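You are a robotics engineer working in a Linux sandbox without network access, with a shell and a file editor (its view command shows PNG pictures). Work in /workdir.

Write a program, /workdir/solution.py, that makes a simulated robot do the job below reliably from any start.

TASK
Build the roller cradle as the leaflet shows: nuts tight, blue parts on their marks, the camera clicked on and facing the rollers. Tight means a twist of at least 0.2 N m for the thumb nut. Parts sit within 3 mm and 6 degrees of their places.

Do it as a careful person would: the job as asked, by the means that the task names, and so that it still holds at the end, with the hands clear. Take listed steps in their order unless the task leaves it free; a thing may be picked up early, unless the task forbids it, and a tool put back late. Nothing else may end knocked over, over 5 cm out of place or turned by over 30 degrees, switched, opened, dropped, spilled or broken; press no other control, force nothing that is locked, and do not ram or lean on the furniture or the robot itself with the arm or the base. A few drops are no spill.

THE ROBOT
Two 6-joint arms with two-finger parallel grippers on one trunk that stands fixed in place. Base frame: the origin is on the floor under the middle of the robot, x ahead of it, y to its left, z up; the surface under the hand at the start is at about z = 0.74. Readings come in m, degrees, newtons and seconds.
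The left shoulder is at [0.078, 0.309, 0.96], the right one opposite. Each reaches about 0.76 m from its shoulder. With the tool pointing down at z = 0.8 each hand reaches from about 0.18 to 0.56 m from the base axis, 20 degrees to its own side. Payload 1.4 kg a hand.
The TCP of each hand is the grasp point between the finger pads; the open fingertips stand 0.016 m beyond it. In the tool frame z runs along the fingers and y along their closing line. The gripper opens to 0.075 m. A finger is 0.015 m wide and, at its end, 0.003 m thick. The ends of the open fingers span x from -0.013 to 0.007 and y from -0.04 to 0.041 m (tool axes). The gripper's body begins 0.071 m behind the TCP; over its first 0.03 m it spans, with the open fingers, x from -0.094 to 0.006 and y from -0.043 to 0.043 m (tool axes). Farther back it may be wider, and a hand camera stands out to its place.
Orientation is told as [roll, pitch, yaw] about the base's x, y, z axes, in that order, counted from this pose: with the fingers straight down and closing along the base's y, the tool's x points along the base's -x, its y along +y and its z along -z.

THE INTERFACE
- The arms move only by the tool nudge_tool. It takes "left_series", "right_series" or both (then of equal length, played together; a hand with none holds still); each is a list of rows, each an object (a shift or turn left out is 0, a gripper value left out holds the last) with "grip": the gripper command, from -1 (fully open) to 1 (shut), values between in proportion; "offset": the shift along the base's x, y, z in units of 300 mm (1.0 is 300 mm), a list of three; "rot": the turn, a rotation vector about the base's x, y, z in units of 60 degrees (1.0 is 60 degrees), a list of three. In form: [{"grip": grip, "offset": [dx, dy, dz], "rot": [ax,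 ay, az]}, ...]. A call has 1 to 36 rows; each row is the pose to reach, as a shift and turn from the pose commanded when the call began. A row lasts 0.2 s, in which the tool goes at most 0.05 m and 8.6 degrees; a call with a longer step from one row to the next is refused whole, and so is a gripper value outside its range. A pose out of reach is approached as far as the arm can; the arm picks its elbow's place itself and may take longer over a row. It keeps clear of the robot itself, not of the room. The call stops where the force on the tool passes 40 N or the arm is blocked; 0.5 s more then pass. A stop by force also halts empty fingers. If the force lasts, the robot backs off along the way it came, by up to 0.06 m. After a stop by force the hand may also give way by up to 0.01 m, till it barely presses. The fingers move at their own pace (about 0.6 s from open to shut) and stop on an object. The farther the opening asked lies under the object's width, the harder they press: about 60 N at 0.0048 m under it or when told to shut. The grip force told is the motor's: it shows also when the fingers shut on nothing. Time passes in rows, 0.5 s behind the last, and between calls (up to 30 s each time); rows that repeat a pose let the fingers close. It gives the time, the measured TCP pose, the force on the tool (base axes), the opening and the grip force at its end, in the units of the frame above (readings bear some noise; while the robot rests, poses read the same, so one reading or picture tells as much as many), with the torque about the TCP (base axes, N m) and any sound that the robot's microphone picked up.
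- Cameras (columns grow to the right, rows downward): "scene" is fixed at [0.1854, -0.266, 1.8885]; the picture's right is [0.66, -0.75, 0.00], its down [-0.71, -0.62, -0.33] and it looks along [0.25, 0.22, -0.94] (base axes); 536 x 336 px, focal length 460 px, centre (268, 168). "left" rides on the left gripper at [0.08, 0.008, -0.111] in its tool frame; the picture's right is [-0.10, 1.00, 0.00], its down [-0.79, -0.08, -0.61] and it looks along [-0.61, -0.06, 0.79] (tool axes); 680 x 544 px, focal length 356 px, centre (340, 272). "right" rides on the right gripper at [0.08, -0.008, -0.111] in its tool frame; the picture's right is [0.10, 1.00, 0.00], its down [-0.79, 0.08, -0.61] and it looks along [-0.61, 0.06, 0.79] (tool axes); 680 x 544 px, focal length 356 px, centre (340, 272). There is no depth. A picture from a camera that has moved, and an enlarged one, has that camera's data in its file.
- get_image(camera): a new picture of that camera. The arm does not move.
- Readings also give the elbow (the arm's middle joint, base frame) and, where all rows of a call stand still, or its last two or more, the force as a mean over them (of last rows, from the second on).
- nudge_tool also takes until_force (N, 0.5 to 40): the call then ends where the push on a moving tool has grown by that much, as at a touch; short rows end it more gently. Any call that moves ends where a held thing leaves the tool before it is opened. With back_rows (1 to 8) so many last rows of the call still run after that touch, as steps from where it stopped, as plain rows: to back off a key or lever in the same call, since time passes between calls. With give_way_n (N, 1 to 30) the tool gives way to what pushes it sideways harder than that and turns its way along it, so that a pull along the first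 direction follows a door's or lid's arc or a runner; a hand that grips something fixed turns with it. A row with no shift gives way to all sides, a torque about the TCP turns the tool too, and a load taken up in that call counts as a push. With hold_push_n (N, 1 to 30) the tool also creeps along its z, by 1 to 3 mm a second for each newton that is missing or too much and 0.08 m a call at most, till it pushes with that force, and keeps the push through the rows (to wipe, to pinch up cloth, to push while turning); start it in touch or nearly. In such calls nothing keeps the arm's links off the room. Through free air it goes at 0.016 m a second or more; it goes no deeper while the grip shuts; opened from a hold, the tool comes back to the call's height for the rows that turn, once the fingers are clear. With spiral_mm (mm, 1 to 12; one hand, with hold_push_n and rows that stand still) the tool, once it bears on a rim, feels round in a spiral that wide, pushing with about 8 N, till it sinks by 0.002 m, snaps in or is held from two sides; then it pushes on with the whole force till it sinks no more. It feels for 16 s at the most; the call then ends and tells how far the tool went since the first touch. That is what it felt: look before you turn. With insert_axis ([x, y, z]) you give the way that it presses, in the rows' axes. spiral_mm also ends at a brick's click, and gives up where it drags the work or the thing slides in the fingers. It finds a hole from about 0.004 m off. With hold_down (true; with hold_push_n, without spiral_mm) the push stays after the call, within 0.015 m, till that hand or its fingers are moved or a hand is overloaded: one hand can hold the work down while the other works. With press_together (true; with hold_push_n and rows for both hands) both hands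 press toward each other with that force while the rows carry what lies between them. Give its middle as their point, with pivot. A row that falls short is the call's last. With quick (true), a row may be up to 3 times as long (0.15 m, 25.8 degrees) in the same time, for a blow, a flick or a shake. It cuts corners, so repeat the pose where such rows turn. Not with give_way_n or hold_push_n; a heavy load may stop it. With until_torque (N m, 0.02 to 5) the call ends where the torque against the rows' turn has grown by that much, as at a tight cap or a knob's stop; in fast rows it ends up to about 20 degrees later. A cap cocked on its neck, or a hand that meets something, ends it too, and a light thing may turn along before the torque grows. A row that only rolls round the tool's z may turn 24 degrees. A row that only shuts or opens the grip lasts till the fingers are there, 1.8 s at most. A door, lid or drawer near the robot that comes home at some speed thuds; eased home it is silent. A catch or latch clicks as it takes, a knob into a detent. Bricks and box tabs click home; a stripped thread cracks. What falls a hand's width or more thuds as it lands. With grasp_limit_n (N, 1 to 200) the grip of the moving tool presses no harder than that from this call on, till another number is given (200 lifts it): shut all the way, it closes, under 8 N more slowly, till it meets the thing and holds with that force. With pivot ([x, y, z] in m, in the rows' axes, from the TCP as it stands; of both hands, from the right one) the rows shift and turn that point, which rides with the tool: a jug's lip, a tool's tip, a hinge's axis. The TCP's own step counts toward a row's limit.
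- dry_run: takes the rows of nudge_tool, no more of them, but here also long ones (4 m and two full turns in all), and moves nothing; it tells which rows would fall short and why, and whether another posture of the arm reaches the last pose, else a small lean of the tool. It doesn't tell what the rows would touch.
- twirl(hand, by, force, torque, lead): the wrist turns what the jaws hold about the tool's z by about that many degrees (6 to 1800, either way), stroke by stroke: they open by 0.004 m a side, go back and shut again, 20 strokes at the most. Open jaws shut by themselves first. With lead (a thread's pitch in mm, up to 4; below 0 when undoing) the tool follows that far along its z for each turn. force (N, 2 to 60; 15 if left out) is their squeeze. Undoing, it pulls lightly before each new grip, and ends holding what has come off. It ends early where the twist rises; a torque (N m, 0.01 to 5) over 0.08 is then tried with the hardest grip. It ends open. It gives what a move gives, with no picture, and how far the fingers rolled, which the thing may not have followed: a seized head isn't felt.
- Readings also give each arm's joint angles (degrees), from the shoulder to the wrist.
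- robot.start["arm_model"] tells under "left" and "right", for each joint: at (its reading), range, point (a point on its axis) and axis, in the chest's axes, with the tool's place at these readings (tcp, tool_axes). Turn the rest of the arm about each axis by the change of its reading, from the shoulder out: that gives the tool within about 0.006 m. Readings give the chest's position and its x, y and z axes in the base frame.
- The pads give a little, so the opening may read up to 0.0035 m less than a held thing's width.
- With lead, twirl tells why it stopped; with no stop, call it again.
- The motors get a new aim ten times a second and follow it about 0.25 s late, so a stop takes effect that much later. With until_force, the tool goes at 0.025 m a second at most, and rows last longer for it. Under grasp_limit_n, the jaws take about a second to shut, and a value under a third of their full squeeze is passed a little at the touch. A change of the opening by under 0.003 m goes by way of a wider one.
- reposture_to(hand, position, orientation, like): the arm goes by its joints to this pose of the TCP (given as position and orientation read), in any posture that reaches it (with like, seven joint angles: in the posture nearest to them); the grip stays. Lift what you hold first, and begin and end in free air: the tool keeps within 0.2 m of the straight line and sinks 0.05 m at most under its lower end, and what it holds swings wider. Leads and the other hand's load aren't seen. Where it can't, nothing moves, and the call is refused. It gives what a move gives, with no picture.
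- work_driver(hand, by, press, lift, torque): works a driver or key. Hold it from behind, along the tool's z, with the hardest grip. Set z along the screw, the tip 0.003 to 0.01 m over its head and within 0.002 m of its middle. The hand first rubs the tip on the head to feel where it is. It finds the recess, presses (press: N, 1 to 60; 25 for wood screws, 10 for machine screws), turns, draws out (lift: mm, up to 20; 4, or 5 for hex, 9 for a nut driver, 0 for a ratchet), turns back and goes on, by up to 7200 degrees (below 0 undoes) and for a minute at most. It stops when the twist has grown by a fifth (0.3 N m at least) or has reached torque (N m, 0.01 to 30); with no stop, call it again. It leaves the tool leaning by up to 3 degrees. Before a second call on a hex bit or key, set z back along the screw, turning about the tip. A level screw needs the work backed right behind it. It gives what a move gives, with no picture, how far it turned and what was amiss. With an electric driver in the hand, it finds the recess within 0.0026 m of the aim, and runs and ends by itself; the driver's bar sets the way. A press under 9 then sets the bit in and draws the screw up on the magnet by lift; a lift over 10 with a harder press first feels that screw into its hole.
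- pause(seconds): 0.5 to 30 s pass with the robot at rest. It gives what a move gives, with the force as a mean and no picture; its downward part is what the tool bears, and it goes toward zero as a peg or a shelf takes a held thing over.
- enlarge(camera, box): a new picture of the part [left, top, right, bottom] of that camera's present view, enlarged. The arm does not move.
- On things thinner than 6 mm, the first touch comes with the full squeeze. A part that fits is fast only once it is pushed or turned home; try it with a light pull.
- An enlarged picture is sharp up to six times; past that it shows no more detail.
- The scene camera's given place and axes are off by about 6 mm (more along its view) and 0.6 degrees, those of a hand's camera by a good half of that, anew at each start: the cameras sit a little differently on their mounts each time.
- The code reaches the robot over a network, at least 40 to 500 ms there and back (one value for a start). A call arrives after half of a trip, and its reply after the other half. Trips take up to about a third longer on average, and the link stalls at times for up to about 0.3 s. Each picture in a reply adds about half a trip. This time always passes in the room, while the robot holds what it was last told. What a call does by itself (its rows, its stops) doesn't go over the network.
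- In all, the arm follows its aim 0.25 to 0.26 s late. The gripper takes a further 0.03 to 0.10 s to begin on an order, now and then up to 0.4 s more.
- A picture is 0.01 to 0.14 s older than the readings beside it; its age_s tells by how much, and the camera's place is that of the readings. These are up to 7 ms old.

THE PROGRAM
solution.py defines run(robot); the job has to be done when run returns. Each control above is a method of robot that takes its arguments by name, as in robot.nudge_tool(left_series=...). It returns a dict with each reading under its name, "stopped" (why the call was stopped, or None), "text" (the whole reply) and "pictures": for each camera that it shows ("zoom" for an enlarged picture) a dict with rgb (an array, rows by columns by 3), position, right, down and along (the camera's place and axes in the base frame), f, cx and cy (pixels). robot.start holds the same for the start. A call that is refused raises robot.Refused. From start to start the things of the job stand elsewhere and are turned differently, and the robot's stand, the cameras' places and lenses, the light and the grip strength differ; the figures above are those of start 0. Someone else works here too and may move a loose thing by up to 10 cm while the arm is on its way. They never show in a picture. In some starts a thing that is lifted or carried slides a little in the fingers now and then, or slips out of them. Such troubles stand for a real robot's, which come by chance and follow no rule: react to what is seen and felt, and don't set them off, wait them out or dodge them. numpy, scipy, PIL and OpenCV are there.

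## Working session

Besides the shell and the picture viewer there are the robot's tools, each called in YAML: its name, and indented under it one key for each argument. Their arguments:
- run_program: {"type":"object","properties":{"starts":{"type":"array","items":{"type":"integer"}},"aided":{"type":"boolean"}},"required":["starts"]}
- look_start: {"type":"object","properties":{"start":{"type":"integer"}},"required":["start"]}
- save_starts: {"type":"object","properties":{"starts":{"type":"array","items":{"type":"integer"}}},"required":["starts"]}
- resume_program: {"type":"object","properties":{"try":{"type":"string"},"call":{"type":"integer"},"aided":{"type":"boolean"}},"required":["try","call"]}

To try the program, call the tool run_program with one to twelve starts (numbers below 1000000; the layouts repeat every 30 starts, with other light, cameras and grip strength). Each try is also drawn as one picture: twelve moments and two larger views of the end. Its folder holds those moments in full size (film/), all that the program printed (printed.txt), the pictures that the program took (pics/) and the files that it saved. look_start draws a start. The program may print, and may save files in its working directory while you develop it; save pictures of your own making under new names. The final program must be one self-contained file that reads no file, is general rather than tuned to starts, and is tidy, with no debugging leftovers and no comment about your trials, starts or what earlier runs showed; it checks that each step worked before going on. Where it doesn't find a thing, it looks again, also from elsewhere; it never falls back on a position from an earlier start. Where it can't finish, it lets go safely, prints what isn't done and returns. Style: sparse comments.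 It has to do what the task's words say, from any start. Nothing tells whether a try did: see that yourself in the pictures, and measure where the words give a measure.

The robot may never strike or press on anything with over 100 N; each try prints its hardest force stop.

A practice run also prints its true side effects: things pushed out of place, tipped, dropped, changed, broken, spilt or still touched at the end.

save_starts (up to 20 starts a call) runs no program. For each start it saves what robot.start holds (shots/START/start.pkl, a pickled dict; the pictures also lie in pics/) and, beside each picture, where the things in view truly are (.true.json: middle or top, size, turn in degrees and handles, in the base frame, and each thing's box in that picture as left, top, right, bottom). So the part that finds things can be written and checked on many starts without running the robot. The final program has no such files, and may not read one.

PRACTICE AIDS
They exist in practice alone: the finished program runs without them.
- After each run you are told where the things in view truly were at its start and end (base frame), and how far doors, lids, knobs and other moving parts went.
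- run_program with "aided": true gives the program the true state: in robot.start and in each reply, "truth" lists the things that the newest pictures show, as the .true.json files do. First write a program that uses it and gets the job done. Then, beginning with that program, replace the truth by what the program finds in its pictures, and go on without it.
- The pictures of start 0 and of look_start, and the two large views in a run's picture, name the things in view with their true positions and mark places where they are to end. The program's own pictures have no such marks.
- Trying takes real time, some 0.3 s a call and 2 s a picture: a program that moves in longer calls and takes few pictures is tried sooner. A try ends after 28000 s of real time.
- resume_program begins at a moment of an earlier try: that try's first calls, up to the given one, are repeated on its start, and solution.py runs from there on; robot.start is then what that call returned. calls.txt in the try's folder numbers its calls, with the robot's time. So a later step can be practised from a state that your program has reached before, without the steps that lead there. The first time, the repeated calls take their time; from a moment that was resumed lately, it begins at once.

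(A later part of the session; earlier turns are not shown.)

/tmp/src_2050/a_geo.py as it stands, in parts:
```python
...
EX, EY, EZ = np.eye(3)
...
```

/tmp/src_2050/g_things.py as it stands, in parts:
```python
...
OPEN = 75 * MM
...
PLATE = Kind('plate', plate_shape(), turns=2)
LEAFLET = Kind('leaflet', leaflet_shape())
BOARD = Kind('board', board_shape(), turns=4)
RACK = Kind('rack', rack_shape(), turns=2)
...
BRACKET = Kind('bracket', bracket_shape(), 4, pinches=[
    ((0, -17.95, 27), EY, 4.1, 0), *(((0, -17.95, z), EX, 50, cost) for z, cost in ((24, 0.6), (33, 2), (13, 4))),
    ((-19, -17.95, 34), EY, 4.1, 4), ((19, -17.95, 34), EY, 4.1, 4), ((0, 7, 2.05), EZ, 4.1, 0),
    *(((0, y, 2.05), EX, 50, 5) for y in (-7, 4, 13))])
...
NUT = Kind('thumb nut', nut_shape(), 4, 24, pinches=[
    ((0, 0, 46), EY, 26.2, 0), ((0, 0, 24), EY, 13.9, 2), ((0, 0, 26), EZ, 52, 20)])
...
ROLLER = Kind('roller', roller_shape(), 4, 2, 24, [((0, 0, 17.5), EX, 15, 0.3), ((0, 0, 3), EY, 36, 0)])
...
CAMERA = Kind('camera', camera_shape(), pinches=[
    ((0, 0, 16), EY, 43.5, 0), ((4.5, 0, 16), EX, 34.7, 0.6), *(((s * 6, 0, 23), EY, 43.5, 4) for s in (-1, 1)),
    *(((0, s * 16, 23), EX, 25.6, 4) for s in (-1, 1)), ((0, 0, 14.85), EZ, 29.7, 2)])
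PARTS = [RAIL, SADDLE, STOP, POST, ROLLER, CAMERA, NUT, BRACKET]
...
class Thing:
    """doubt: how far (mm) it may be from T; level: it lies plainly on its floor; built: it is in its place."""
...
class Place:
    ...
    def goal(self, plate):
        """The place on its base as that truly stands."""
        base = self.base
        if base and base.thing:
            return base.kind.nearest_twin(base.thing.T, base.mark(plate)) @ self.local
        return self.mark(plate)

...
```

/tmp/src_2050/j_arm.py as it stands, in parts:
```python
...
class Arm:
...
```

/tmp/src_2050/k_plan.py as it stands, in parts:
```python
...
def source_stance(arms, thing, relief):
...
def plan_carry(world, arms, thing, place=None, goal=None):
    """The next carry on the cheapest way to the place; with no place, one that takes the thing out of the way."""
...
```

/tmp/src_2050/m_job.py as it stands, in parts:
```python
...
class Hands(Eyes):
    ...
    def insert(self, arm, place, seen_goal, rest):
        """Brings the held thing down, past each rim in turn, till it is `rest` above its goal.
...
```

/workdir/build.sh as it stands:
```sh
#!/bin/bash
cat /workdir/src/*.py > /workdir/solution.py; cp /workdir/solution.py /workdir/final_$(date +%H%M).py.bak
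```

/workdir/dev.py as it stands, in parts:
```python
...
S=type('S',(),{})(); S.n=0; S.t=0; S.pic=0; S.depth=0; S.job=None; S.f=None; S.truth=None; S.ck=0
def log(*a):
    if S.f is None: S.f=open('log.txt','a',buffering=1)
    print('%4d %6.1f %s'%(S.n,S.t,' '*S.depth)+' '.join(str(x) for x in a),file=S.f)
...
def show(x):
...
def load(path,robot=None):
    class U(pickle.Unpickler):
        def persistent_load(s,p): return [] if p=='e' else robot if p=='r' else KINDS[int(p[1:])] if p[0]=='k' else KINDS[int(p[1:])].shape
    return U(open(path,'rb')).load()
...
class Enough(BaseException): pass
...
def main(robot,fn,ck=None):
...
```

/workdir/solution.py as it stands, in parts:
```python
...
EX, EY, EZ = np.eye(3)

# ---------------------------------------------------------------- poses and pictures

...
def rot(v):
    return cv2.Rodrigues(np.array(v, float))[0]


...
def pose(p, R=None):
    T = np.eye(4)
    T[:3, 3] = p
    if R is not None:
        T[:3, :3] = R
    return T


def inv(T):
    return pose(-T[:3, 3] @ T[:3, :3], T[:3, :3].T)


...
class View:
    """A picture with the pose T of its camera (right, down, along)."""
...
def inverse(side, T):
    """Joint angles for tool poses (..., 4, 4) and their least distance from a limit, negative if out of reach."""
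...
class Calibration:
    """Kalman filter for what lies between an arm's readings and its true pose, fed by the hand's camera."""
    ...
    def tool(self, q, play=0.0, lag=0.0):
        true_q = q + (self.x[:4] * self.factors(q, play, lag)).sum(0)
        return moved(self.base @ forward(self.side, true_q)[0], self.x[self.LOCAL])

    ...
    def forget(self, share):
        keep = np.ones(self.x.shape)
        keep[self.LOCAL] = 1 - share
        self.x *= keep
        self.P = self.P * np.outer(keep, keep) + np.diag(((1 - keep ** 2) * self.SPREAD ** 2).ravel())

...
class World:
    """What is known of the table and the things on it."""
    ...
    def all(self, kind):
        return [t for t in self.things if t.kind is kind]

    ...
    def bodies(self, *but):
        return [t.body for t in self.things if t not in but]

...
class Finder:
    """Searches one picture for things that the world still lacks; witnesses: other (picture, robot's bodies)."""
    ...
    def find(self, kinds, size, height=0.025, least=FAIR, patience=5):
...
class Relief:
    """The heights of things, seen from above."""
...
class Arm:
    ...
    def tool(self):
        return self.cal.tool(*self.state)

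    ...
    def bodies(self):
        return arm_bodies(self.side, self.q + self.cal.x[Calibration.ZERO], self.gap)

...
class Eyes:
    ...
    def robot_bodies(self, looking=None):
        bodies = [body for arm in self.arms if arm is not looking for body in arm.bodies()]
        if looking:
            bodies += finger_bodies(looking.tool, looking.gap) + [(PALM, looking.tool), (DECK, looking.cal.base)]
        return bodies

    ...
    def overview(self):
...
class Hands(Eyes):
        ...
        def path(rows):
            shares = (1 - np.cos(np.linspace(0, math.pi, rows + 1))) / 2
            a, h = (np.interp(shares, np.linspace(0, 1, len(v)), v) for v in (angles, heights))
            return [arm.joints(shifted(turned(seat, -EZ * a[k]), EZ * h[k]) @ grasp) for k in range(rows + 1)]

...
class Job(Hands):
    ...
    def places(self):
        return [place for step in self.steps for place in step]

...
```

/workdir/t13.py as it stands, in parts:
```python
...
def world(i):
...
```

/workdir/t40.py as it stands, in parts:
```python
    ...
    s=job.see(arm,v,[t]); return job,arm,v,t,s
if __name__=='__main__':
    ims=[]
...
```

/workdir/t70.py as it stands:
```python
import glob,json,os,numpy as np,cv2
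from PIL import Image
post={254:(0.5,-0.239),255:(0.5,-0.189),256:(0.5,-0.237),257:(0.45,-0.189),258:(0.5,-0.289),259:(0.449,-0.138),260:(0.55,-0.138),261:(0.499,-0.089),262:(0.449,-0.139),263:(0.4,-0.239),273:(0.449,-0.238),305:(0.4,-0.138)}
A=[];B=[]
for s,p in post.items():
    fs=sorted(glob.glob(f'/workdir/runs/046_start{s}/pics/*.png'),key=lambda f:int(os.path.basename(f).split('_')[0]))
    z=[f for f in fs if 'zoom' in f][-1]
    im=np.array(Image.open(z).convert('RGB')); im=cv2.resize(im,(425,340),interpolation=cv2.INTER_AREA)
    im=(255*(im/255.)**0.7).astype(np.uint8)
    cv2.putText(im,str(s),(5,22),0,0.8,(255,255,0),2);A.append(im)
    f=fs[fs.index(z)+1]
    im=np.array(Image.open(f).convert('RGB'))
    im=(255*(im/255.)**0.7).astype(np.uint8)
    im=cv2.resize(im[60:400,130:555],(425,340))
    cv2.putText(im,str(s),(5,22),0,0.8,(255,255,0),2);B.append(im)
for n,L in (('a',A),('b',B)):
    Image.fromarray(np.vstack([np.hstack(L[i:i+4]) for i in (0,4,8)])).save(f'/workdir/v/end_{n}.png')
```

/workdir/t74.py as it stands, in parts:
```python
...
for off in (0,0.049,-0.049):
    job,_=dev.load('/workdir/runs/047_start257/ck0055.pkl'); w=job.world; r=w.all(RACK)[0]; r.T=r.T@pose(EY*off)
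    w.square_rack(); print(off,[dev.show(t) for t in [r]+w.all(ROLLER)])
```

```bash
cd /workdir; cp solution.py /tmp/solution_049.py; cp -r src /tmp/src_2050; cat > t75.py <<'E'
from t40 import *
import glob,json,os,time,pickle
from PIL import Image
def pics(s): return sorted(glob.glob(f'/workdir/runs/048_start{s}/pics/*.png'),key=lambda f:int(os.path.basename(f).split('_')[0]))
def pic(f):
    j=json.load(open(f[:-4]+'.json')); j['rgb']=np.array(Image.open(f).convert('RGB')); return j
class Fake:
    def __init__(s,fs): s.fs=iter(fs)
    def get_image(s,camera): return {'pictures':{camera:pic(next(s.fs))}}
    def enlarge(s,camera,box): return {'pictures':{'zoom':pic(next(s.fs))}}
def world_of(s,which):
    job,_=dev.load('/workdir/runs/047_start257/ck0055.pkl'); S.job=job; job.world=World(); job.plate=None
    fs=pics(s); i=[k for k,f in enumerate(fs) if 'scene' in f][1:][which]; job.robot=Fake(fs[i:])
    for a in job.arms: a.q=a.aim=a.home; a.cal=Calibration(a.side,a.cal.told_mount); a.gap=OPEN
    job.overview(); print(s,os.path.basename(fs[i]),[dev.show(t) for t in job.world.things if t.kind in (PLATE,LEAFLET,BOARD,RACK,CAMERA,NUT,ROLLER)],flush=True)
    return job
def hand(job,f):
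    v=View(pic(f)); arm=job.arms['right' in os.path.basename(f)]
    for a in job.arms: a.q=a.aim=a.home
    arm.q=arm.aim=inverse(arm.side,v.T@inv(arm.cal.told_mount))[0]; arm.cal.forget(1); v.T=arm.tool@arm.cal.mount
    return arm,v
def report(job,t,place):
    w=job.world; rel=Relief(w.bodies(t)); free=Relief([])
    c=plan_carry(w,job.arms,t,place,place.goal(job.plate))
    print(dev.show(t),'z axis',t.T[:3,2].round(2),'x',t.T[:3,0].round(2),'source',source_stance(job.arms,t,rel).costs.min(1).round(1),'no leaflet',source_stance(job.arms,t,Relief(w.bodies(t,*w.all(LEAFLET)))).costs.min(1).round(1),'carry',c and dev.show(c),flush=True)
if __name__=='__main__':
  if sys.argv[1]=='270':
    job=world_of(270,0); w=job.world; w.things=[t for t in w.things if t.kind not in (NUT,BRACKET)]
    t=Thing(NUT,pose((0.691,0.162,0.792),rot(EX*math.pi))); w.things.append(t)
    report(job,t,[p for p in job.places if p.kind is NUT][-1])
  else:
    job=world_of(271,0); w=job.world; w.things=[t for t in w.things if t.kind not in PARTS]
    for f in [f for f in pics(271) if 'right' in os.path.basename(f)][-2:]:
        arm,v=hand(job,f); Finder(w,v,job.robot_bodies(arm)).find([CAMERA],0.022,0.03,0.5,3)
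        for t in w.all(CAMERA): report(job,t,job.places[-1]); w.things.remove(t)
E
cd /tmp/w; (timeout 70 python3 /workdir/t75.py 270 > o1.txt 2>&1 & timeout 70 python3 /workdir/t75.py 271 > o2.txt 2>&1; wait); cat o1.txt o2.txt | cut -c1-600; cd /workdir; sed -n '/^def strain/,/^class Stance/p;/^def stopovers/,/^def source_stance/p' src/k_plan.py; grep -n "^NUT\|^CAMERA\|^SLOTS" -A2 src/g_things.py
```

```text
270 006_scene.png ['<plate [531 -95 754]>', '<leaflet [788 -105 869]>', '<board [589 271 751]>', '<rack [519 -400 757]>', '<roller [594 -405 768]>', '<roller [544 -402 769]>', '<roller [494 -398 770]>', '<roller [444 -394 771]>', '<camera [660 -475 755]>', '<thumb nut [559 387 766]>', '<thumb nut [653 90 766]>', '<thumb nut [448 -9 766]>']
<thumb nut [691 162 766]> z axis [ 0. -0. -1.] x [1. 0. 0.] source [inf inf] no leaflet [inf inf] carry None
271 006_scene.png ['<plate [540 -99 754]>', '<leaflet [808 -234 869]>', '<board [605 271 751]>', '<rack [479 -502 757]>', '<roller [540 -547 769]>', '<roller [500 -517 770]>', '<roller [460 -487 770]>', '<roller [419 -457 770]>', '<camera [678 -564 755]>', '<thumb nut [689 357 766]>', '<thumb nut [723 234 766]>', '<thumb nut [396 323 766]>']
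<camera [708 -592 754]> z axis [ 0. -0.  1.] x [ 0.98  0.21 -0.  ] source [inf 15.] no leaflet [inf 15.] carry <carry right 21.1 w26 o68 lean 55 to [539 -237 840]>
def strain(arm, poses, least_bend=20):
    """The cost of holding the tool at these poses; infinite if out of reach or against the robot's deck."""
    q, room = arm.cal.room(poses)
    cost = (2 * ramp(room, 12 * DEG, 3 * DEG) + 14 * ramp(q[:, 2], 58 * DEG, 20 * DEG) ** 2
            + 2 * ramp(np.abs(q[:, 4]), 45 * DEG, 80 * DEG))
    ok = (room > 3 * DEG) & (q[:, 2] > least_bend * DEG) & (q[:, 2] < 160 * DEG) & (np.abs(q[:, 0]) < 95 * DEG)
    near = ok & (poses[:, 0, 3] < 0.42)
    hand = hand_points(arm.side, q[near], HAND_CORNERS)
    from_base = np.linalg.norm((hand - ARM_BASE[arm.side])[..., :2], axis=-1)
    ok[near] = ~((DECK.distance(hand) < 0.01) | (from_base < 0.07)).any(1)
    cost[near] += 5 * (DECK.distance(hand_points(arm.side, q[near], LINE_OF_SIGHT)) < 0.015).any(1)
    return np.where(ok, cost, np.inf)


def reluctance(arm, poses):
    """A cost for tool poses like those that have been tried twice or more without getting on."""
    tries = sum(((np.linalg.norm((poses - T)[:, :3, 3], axis=1) < 0.025) & ((poses * T)[:, :3, :3].sum((1, 2)) > 2.88)
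                 for T in arm.tries), np.zeros(len(poses)))
    return 5 * np.maximum(tries - 1, 0)


class Stance:
def stopovers(world, arms, kind, relief, rests, grasps=None):
    """Stances on free places of the table."""
    stances = []
    for spot, rest in itertools.product(free_spots(world, relief), rests):
        for yaw in np.arange(0, 360 / kind.repeats(rest) - 1, 30) * DEG:
            T = standing(*spot, yaw) @ rest
            skin = apply(T, kind.shape.skin[0])
            if relief.under(skin, 12).max() < TABLE_Z + MM and world.table[cell_of(skin)].all():
                stances.append(Stance(arms, kind, T, relief, 0.02, grasps=grasps))
    return stances


def source_stance(arms, thing, relief):
120:SLOTS = [pose((0, y * MM, 30.3 * MM)) for y in (-75, -25, 25, 75)]
121-WHEELS = [lathe(T[:3, 3] / MM, 0, [(-7, 18), (7, 18)], RED) for T in SLOTS]
122-FULL_RACK = Kind('rack', Shape(RACK.shape.solids + WHEELS, step=4), turns=2)
--
128:NUT = Kind('thumb nut', nut_shape(), 4, 24, pinches=[
129-    ((0, 0, 46), EY, 26.2, 0), ((0, 0, 24), EY, 13.9, 2), ((0, 0, 26), EZ, 52, 20)])
130-RAIL = Kind('rail', rail_shape(), 1, 2, 4, [((x, 0, 12), EY, 20, (x / 30) ** 2) for x in range(-60, 61, 20)])
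--
140:CAMERA = Kind('camera', camera_shape(), pinches=[
141-    ((0, 0, 16), EY, 43.5, 0), ((4.5, 0, 16), EX, 34.7, 0.6), *(((s * 6, 0, 23), EY, 43.5, 4) for s in (-1, 1)),
142-    *(((0, s * 16, 23), EX, 25.6, 4) for s in (-1, 1)), ((0, 0, 14.85), EZ, 29.7, 2)])
```

```bash
cd /workdir; sed -n '/^class Kind/,/^PLATE/p' src/g_things.py | head -90; sed -n '/^def short_of/,/^def plan_carry/p' src/k_plan.py; grep -n "ARM_BASE =" src/*.py; cat > t76.py <<'E'
from t75 import *
job=world_of(270,0); w=job.world; w.things=[t for t in w.things if t.kind not in (NUT,BRACKET)]
place=[p for p in job.places if p.kind is NUT][-1]
for x in (0.691,0.675,0.66,0.64):
  for R,z in ((rot(EX*math.pi),0.792),(np.eye(3),0.74)):
    t=Thing(NUT,pose((x,0.162,z),R)); w.things.append(t)
    report(job,t,place); print('   free',source_stance(job.arms,t,Relief([])).costs.min(1).round(1)); w.things.remove(t)
E
cd /tmp/w; timeout 80 python3 /workdir/t76.py | tail -16 | cut -c1-220
```

```text
class Kind:
    """A sort of thing; its shape repeats `turns` times about z and `rolls` times about x.

    pinches: (middle of the pads, closing axis, width, cost).
    """

    def __init__(self, name, shape, count=1, turns=1, rolls=1, pinches=()):
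        self.name, self.shape, self.count, self.pinches = name, shape, count, pinches
        self.colour = shape.solids[0].colour
        self.twins = np.array([turned(standing(0, 0, 0, math.tau * i / turns), EX * math.tau * k / rolls, shape.centre)
                               for i in range(turns) for k in range(rolls)])
        self.axle = EZ * (turns > 4) + EX * (rolls > 4)
        self.weight = sum(s.hull.volume * (20e3 if s.colour == METAL else 10e3) for s in shape.solids)
        self.looks, self.reliefs = {}, {}

    @cached_property
    def rests(self):
        """Poses in which it lies still on a level floor, the upright one first."""
        solids, corners, hull = self.shape.solids, self.shape.corners, self.shape.outer.hull
        middle = np.average([s.centre for s in solids], 0, [s.hull.volume for s in solids])
        found = []
        for down in [-EZ] + list(hull.equations[:, :3]) * bool(self.pinches):
            tipped = unit(circle(-EZ, 2, 0.1)) @ self.lying(down)[:3, :3]
            steady = ((corners - middle) @ tipped.T).max(0).min() > ((corners - middle) @ down).max() - 0.02 * MM
            if not found or steady and all((self.twins[:, :3, :3] @ down @ -T[2, :3]).max() < 0.93 for T in found):
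                found.append(self.lying(down))
        return found[:1] + [T for T in found[1:] if self.low(T)]

    @cached_property
    def props(self):
        """Poses in which it leans on something."""
        found, alike = list(self.rests), 0.98 if self.axle.any() else 0.87
        for down in unit(np.random.default_rng(0).normal(size=(300 * bool(self.pinches), 3))):
            if all((self.twins[:, :3, :3] @ down @ -T[2, :3]).max() < alike for T in found):
                found.append(self.lying(down))
        return [T for T in found[len(self.rests):] if self.low(T)]

    def low(self, T):
        return apply(T, self.shape.centre)[2] < 0.07

    def lying(self, down):
        axis = np.cross(down, -EZ)
        R = rot((unit(axis) if norm(axis) > 1e-6 else EX) * math.acos(np.clip(-down[2], -1, 1)))
        return pose(np.append(-(R @ self.shape.centre)[:2], (self.shape.corners @ down).max()), R)

    @cached_property
    def grasps(self):
        """Tool poses in the thing's frame, with their widths and costs."""
        found = []
        for middle, axis, width, cost in self.pinches:
            for y, pad in itertools.product((axis, -axis), (PAD, TIP)):
                z = -EZ if abs(y[2]) < 0.5 else EX
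                for lean in range(-40, 61, 10) if self.axle @ axis else [*range(-180, 180, 5), -58, -53, 53, 58]:
                    R = rot(y * -lean * DEG) @ np.array([np.cross(y, z), y, z]).T
                    found.append((pose(np.array(middle) * MM - R @ pad, R), width * MM, cost + 1.5 * (pad is TIP)))
        found = [g for g in found if self.shape.distance(apply(g[0], finger_points(g[1]))).min() > -0.4 * MM]
        return [np.array(c) for c in zip(*found)]

    def repeats(self, rest):
        return (self.twins[:, :3, :3] @ rest[2, :3] @ rest[2, :3] > 0.999).sum()

    def relief(self, T):
        """The thing's own relief as it lies, and the transform from the base frame into that relief."""
        level = T[:3, 0] if abs(T[2, 0]) < 0.7 else T[:3, 1]
        centred = inv(standing(T[0, 3], T[1, 3], T[2, 3] - 1, heading(level)))
        key = tuple(np.round(T[2, :3] * 30))
        if key not in self.reliefs:
            self.reliefs[key] = Relief([(self.shape, centred @ T)])
        return self.reliefs[key], centred

    def nearest_twin(self, T, like):
        twins = T @ self.twins
        T = twins[np.argmax((twins[:, :3, :3] * like[:3, :3]).sum((1, 2)))]
        axle = T[:3, :3] @ self.axle
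        return turned(T, axle * (axle @ difference(like, T)[3:]))

    def angle(self, A, B):
        return norm(difference(self.nearest_twin(A, B), B)[3:])

    def look(self, way):
        """Edges and skin that are seen from about this direction of the thing's frame."""
        key = tuple(np.round(unit(way) * 5).astype(int))
        if key not in self.looks:
            shape, eye = self.shape, self.shape.centre + unit(way) * 8 * self.shape.radius
            i, outline = shape.facing(np.eye(4), eye)
            weight = shape.length[i] * np.where(outline | (shape.kind[i] == Shape.HOLE), 1, 0.3)
            i = i[np.searchsorted(np.cumsum(weight), (np.arange(140) + 0.5) / 140 * weight.sum())]
            i = i[~shape.hides(np.eye(4), eye, shape.points[i] + unit(shape.n1[i] + shape.n2[i]) * 0.1 * MM)]
            self.looks[key] = (shape.points[i], shape.tangents[i], *shape.skin_in_sight(np.eye(4), eye))
        return self.looks[key]
def short_of(T, thing):
    """The hand can't turn an upside-down thing all the way to pose T; from here it settles as the fingers open."""
    up = T[:3, :3] @ thing.T[2, :3]
    tilt = np.interp(up[2], (-0.7, 0, 1), (45, 18, 0)) * DEG
    T = turned(T, unit(np.cross(up, EZ)) * tilt, apply(T, thing.shape.centre))
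    return shifted(T, EZ * (TABLE_Z - apply(T, thing.shape.corners)[:, 2].min()))


def plan_carry(world, arms, thing, place=None, goal=None):
src/b_kin.py:5:ARM_BASE = {'left': np.array([0.06, 0.3, 0.96]), 'right': np.array([0.06, -0.3, 0.96])}
<thumb nut [691 162 766]> z axis [ 0. -0. -1.] x [1. 0. 0.] source [inf inf] no leaflet [inf inf] carry None
   free [inf inf]
<thumb nut [691 162 766]> z axis [0. 0. 1.] x [1. 0. 0.] source [0.8 inf] no leaflet [0.8 inf] carry <carry left 1.5 w26 o42 lean 45 to [403 -35 740]>
   free [0.8 inf]
<thumb nut [675 162 766]> z axis [ 0. -0. -1.] x [1. 0. 0.] source [inf inf] no leaflet [inf inf] carry None
   free [inf inf]
<thumb nut [675 162 766]> z axis [0. 0. 1.] x [1. 0. 0.] source [0.7 inf] no leaflet [0.7 inf] carry <carry left 1.2 w26 o42 lean 40 to [403 -35 740]>
   free [0.7 inf]
<thumb nut [660 162 766]> z axis [ 0. -0. -1.] x [1. 0. 0.] source [44.1  inf] no leaflet [44.1  inf] carry <carry left 46.6 w14 o39 lean -35 to [400 81 767]>
   free [12.5  inf]
<thumb nut [660 162 766]> z axis [0. 0. 1.] x [1. 0. 0.] source [0.5 inf] no leaflet [0.5 inf] carry <carry left 1.0 w26 o42 lean 40 to [403 -35 740]>
   free [0.5 inf]
<thumb nut [640 162 766]> z axis [ 0. -0. -1.] x [1. 0. 0.] source [7.6 inf] no leaflet [7.6 inf] carry <carry left 10.1 w14 o30 lean -35 to [400 81 767]>
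   free [6.9 inf]
<thumb nut [640 162 766]> z axis [0. 0. 1.] x [1. 0. 0.] source [0.3 inf] no leaflet [0.3 inf] carry <carry left 0.7 w26 o42 lean 35 to [403 -35 740]>
   free [0.3 inf]
```

```bash
cd /workdir; grep -n "^LAST_RESORT\|LAST_RESORT =\|REGRASP.*=" src/k_plan.py | head -3; sed -n '/^def plan_strokes/,/^def easiest/p' src/k_plan.py; grep -n "pinches\|\.grasps" src/*.py | grep -v "^src/g_things" | cut -c1-150; ./edit <<'E'
sub('src/g_things.py',"((0, 0, 24), EY, 13.9, 2), ((0, 0, 26), EZ, 52, 20)])","((0, 0, 24), EY, 13.9, 2), ((0, 0, 26), EZ, 52, 20), ((0, 0, 2), EY, 18.8, 90)])")
E
cd /tmp/w; timeout 80 python3 /workdir/t76.py | tail -16 | grep -v free | cut -c1-220
```

```text
7:REGRASP, LAST_RESORT = 3.5, 30
def plan_strokes(arms, relief, seat):
    """The arm and grasp that turn a knob farthest, where a stroke begins, and how far it goes."""
    plans = []
    for arm, lean in itertools.product(arms, range(-10, 60, 5)):
        R = rot(EY * -lean * DEG) @ DOWN
        x, _, z = (FINGERTIP @ R.T).T
        low = x[z < z.min() + 4 * MM]
        grasp = pose((-(low.min() + low.max()) / 2, 0, 43 * MM - z.min()), R)
        inward = heading(ARM_BASE[arm.side] - seat[:3, 3])
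        starts = np.array([standing(*seat[:3, 3], inward + a * DEG) for a in range(0, 360, 5)])
        poses = starts @ grasp
        easy = np.maximum(strain(arm, poses), strain(arm, pose(EZ * 0.012) @ poses)) < 1.2
        ok = easy & relief.admits(poses, 0.04, 3)
        for a, b in np.flatnonzero(np.diff(np.pad(ok, 1))).reshape(-1, 2):
            merit = min(b - a, 43) * 10 - 2 * abs(lean) - 30 * arm.parked
            plans.append((merit, arm, grasp, starts[b - 1], (b - a - 1) * 5 * DEG))
    if max((p[-1] for p in plans), default=0) < 30 * DEG:
        raise Trouble('there is no room to turn the thumb nut')
    return max(plans, key=lambda p: p[0])[1:]


def easiest_stretch(arm, seat, grasp, span):
src/k_plan.py:46:        self.grasps, self.widths, costs = grasps or kind.grasps
src/k_plan.py:47:        self.poses = poses = (T @ kind.twins)[:, None] @ self.grasps
src/k_plan.py:98:        self.grasp, self.width = source.grasps[g], source.widths[g]
src/m_job.py:100:            stances = [] if wish is None else [Stance([arm], kind, wish, relief, grasps=arm.grasps)]
src/m_job.py:103:                    stances = stopovers(self.world, [arm], kind, relief, rests, arm.grasps)
src/m_job.py:329:                found = target_stance([arm], place, shifted(place.goal(self.plate), EZ * slack), relief, arm.grasps)
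270 006_scene.png ['<plate [531 -95 754]>', '<leaflet [788 -105 869]>', '<board [589 271 751]>', '<rack [519 -400 757]>', '<roller [594 -405 768]>', '<roller [544 -402 769]>', '<roller [494 -398 770]>', '<roller [444 -39
<thumb nut [691 162 766]> z axis [ 0. -0. -1.] x [1. 0. 0.] source [45.8  inf] no leaflet [45.8  inf] carry <carry left 92.5 w19 o35 lean 50 to [386 347 767]>
<thumb nut [691 162 766]> z axis [0. 0. 1.] x [1. 0. 0.] source [0.8 inf] no leaflet [0.8 inf] carry <carry left 1.5 w26 o42 lean 45 to [403 -35 740]>
<thumb nut [675 162 766]> z axis [ 0. -0. -1.] x [1. 0. 0.] source [45.7  inf] no leaflet [45.7  inf] carry <carry left 92.5 w19 o35 lean 50 to [386 347 767]>
<thumb nut [675 162 766]> z axis [0. 0. 1.] x [1. 0. 0.] source [0.7 inf] no leaflet [0.7 inf] carry <carry left 1.2 w26 o42 lean 40 to [403 -35 740]>
```

```bash
cd /workdir; python3 lint.py | tail -1; ./build.sh; cp solution.py /tmp/solution_final.py; cat > solution.py <<'E'
import sys; sys.path.insert(0,'/workdir')
from dev import *
import dev,time
S.limit=9; S.upto=2
T0=time.time(); _p=Arm.picture
def p(self,*a,**k):
    if time.time()-T0>660: raise Enough()
    return _p(self,*a,**k)
Arm.picture=p
_s=World.square_rack
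def s(w):
    log('RACK before',*[show(t) for t in w.all(RACK)+w.all(ROLLER)]); _s(w); log('RACK after',*[show(t) for t in w.all(RACK)+w.all(ROLLER)])
World.square_rack=s
def run(robot): main(robot,full)
E
```

```text
longest [119, 119, 119, 120, 120, 120, 120, 120, 120, 120, 120, 120] over120 0
```

run_program:
  starts: [287,270]
  aided: true

```text
start 287: the program ran to its end; ended at 484 s after 154 calls; force stops 0; side effects: none; picture: runs/049_start287/film.png
truly, at the start (base frame, m): cradle bracket middle [0.258, 0.073, 0.76], turned -170.0 degrees; cradle bracket middle [0.53, 0.449, 0.76], turned 109.0 degrees; cradle bracket middle [0.436, -0.285, 0.76], turned -36.0 degrees; cradle bracket middle [0.338, -0.275, 0.76], turned -125.0 degrees; cradle rail middle [0.334, -0.041, 0.75], turned -83.0 degrees; roller saddle middle [0.392, 0.296, 0.767], turned 43.0 degrees; roller middle [0.494, -0.452, 0.77], turned -80.0 degrees; roller middle [0.543, -0.443, 0.77], turned -80.0 degrees; roller saddle middle [0.262, 0.274, 0.767], turned 61.0 degrees; roller middle [0.593, -0.434, 0.77], turned -80.0 degrees; roller middle [0.642, -0.425, 0.77], turned -80.0 degrees; end stop middle [0.318, 0.172, 0.79], turned -8.0 degrees; camera post middle [0.27, -0.264, 0.788], turned 7.0 degrees; thumb nut middle [0.382, 0.18, 0.766], turned 176.0 degrees; thumb nut middle [0.592, 0.266, 0.766], turned -55.0 degrees; thumb nut middle [0.476, 0.042, 0.778], turned -127.0 degrees
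truly, at the end (base frame, m): cradle bracket middle [0.481, 0.045, 0.772], turned -90.0 degrees; cradle bracket middle [0.53, 0.449, 0.76], turned 109.0 degrees; cradle bracket middle [0.436, -0.285, 0.76], turned -36.0 degrees; cradle bracket middle [0.481, -0.145, 0.772], turned -90.0 degrees; cradle rail middle [0.334, -0.041, 0.75], turned -83.0 degrees; roller saddle middle [0.392, 0.296, 0.767], turned 43.0 degrees; roller middle [0.494, -0.452, 0.77], turned -80.0 degrees; roller middle [0.543, -0.443, 0.77], turned -80.0 degrees; roller saddle middle [0.262, 0.274, 0.767], turned 61.0 degrees; roller middle [0.593, -0.434, 0.77], turned -80.0 degrees; roller middle [0.642, -0.425, 0.77], turned -80.0 degrees; end stop middle [0.318, 0.172, 0.79], turned -8.0 degrees; camera post middle [0.27, -0.264, 0.788], turned 7.0 degrees; thumb nut middle [0.382, 0.18, 0.766], turned 176.0 degrees; thumb nut middle [0.592, 0.266, 0.766], turned -55.0 degrees; thumb nut middle [0.371, 0.405, 0.766], turned -126.0 degrees
dev.Enough
[] calls 154 pics 49 t 483 real 634 cpu 216 MB 347

start 270: the program ran to its end; ended at 269 s after 161 calls; force stops 0; side effects: none; picture: runs/049_start270/film.png
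truly, at the start (base frame, m): cradle bracket middle [0.374, 0.243, 0.76], turned 165.0 degrees; cradle bracket middle [0.455, 0.122, 0.76], turned -167.0 degrees; cradle bracket middle [0.66, -0.14, 0.76], turned 124.0 degrees; cradle bracket middle [0.723, -0.384, 0.76], turned -15.0 degrees; cradle rail middle [0.376, -0.254, 0.75], turned -105.0 degrees; roller saddle middle [0.526, 0.314, 0.767], turned 177.0 degrees; roller middle [0.465, -0.401, 0.77], turned -94.0 degrees; roller middle [0.515, -0.404, 0.77], turned -94.0 degrees; roller saddle middle [0.359, 0.127, 0.767], turned -143.0 degrees; roller middle [0.565, -0.408, 0.77], turned -94.0 degrees; roller middle [0.615, -0.411, 0.77], turned -94.0 degrees; end stop middle [0.36, 0.009, 0.79], turned -26.0 degrees; camera post middle [0.545, -0.313, 0.788], turned 77.0 degrees; thumb nut middle [0.579, 0.386, 0.766], turned -156.0 degrees; thumb nut middle [0.564, 0.053, 0.778], turned 176.0 degrees; thumb nut middle [0.674, 0.088, 0.766], turned 94.0 degrees
truly, at the end (base frame, m): cradle bracket middle [0.581, -0.005, 0.772], turned -90.0 degrees; cradle bracket middle [0.581, -0.195, 0.772], turned -90.0 degrees; cradle bracket middle [0.66, -0.14, 0.76], turned 124.0 degrees; cradle bracket middle [0.723, -0.384, 0.76], turned -15.0 degrees; cradle rail middle [0.376, -0.254, 0.75], turned -105.0 degrees; roller saddle middle [0.526, 0.314, 0.767], turned 177.0 degrees; roller middle [0.465, -0.401, 0.77], turned -94.0 degrees; roller middle [0.515, -0.404, 0.77], turned -94.0 degrees; roller saddle middle [0.359, 0.127, 0.767], turned -143.0 degrees; roller middle [0.565, -0.408, 0.77], turned -94.0 degrees; roller middle [0.615, -0.411, 0.77], turned -94.0 degrees; end stop middle [0.36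, 0.009, 0.79], turned -26.0 degrees; camera post middle [0.545, -0.313, 0.788], turned 77.0 degrees; thumb nut middle [0.579, 0.386, 0.766], turned -156.0 degrees; thumb nut middle [0.564, 0.053, 0.778], turned 176.0 degrees; thumb nut middle [0.674, 0.088, 0.766], turned 94.0 degrees
dev.Enough
[] calls 161 pics 50 t 268 real 343 cpu 29 MB 347
```

```bash
cd /workdir; cp /tmp/solution_final.py solution.py; grep -h "RACK\|> pick\|BUILT\|TROUBLE\|Error" runs/049_*/log.txt | cut -c1-220
sed -e 's/046/048/' -e 's/^post=.*/post={s:0 for s in (264,265,266,267,268,269,272,274,276)}/' -e 's/L\[i:i+4\]/L[i:i+3]/' -e 's/(0,4,8)/(0,3,6)/' t70.py > t77.py; cd /tmp/w; python3 /workdir/t77.py
```

```text
  50  104.5  RACK before <rack [517 -402 757]> <roller [593 -408 770]> <roller [543 -404 771]> <roller [493 -400 770]> <roller [443 -395 771]>
  50  104.5  RACK after <rack [517 -402 757]> <roller [593 -408 770]> <roller [543 -404 771]> <roller [493 -400 770]> <roller [443 -395 771]>
  50  104.5  > pick <bracket [356 249 759]> <carry left 5.1 w50 o66 lean 35 to [562 -1 752]>
 101  175.9    BUILT <at bracket [-95 30]> [0.1 1.3 -0.4 0.1 0.2 0.4]
 101  175.9  > pick <bracket [437 126 760]> <carry left 0.0 w4 o20 lean 15 to [408 62 740]>
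 122  210.5  > pick <bracket [405 66 760]> <carry right 0.3 w4 o20 lean 20 to [560 -191 752]>
 161  268.3    BUILT <at bracket [95 30]> [-0.7 0.5 -0.2 0.1 0.6 0.2]
  68  331.0  RACK before <rack [570 -450 756]> <roller [642 -435 770]> <roller [594 -444 770]> <roller [544 -453 770]> <roller [495 -461 771]>
  68  331.0  RACK after <rack [570 -450 756]> <roller [642 -435 770]> <roller [594 -444 770]> <roller [544 -453 770]> <roller [495 -461 771]>
  68  331.0  > pick <thumb nut [478 33 778]> <carry left 0.0 w26 o42 lean 15 to [380 400 740]>
  91  378.3  > pick <bracket [261 65 760]> <carry left 0.8 w50 o66 lean 15 to [483 36 752]>
 123  430.3    BUILT <at bracket [-95 30]> [0.4 0.7 0.1 0.1 0.1 -0.1]
 123  430.3  > pick <bracket [339 -282 760]> <carry right 0.8 w4 o20 lean -5 to [482 -154 752]>
 154  482.9    BUILT <at bracket [95 30]> [-0.8 0.5 -1.0 0.2 -0.2 -0.1]
```

View /workdir/v/end_b.png

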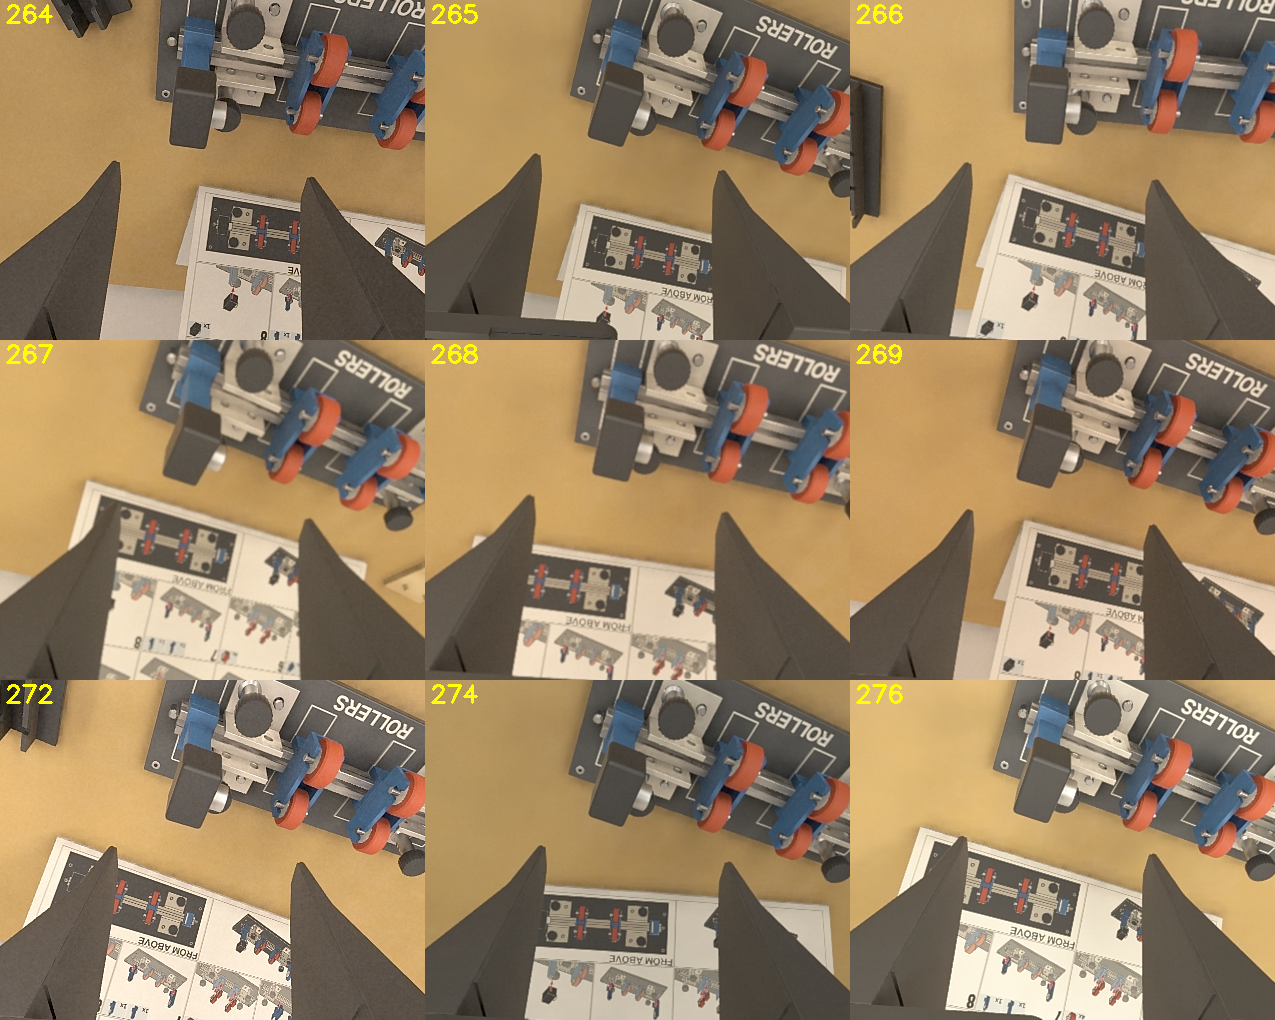

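```bash
cd /workdir; ./build.sh; cmp solution.py /tmp/solution_final.py && echo final; mkdir -p /tmp/alone && cp solution.py /tmp/alone/ && (cd /tmp/alone && python3 -c "import solution; print(callable(solution.run))"); grep -n "^import\|^from" solution.py; grep -c "truth\|/workdir\|pickle" solution.py; diff /tmp/solution_048.py solution.py
```

```text
final
True
2:import copy
3:import itertools
4:import math
5:from functools import cache, cached_property
7:import cv2
8:import numpy as np
9:from scipy.spatial import ConvexHull
0
860c860
<     ((0, 0, 46), EY, 26.2, 0), ((0, 0, 24), EY, 13.9, 2), ((0, 0, 26), EZ, 52, 20)])
---
>     ((0, 0, 46), EY, 26.2, 0), ((0, 0, 24), EY, 13.9, 2), ((0, 0, 26), EZ, 52, 20), ((0, 0, 2), EY, 18.8, 90)])
1037a1038,1047
>     def square_rack(self):
>         """Its slots look alike, so the rack is moved by one where that puts all the rollers in it."""
>         for rack, shift in itertools.product(self.all(RACK), (-0.05, 0.05)):
>             T = rack.T @ pose(EY * shift)
>             slots = {t: T @ s for s in SLOTS for t in self.all(ROLLER) if norm((t.T - T @ s)[:2, 3]) < 0.024}
>             if len(slots) == ROLLER.count:
>                 rack.T = T
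>                 for roller, slot in slots.items():
>                     roller.T = slot
> 
2089a2100
>         self.world.square_rack()
```

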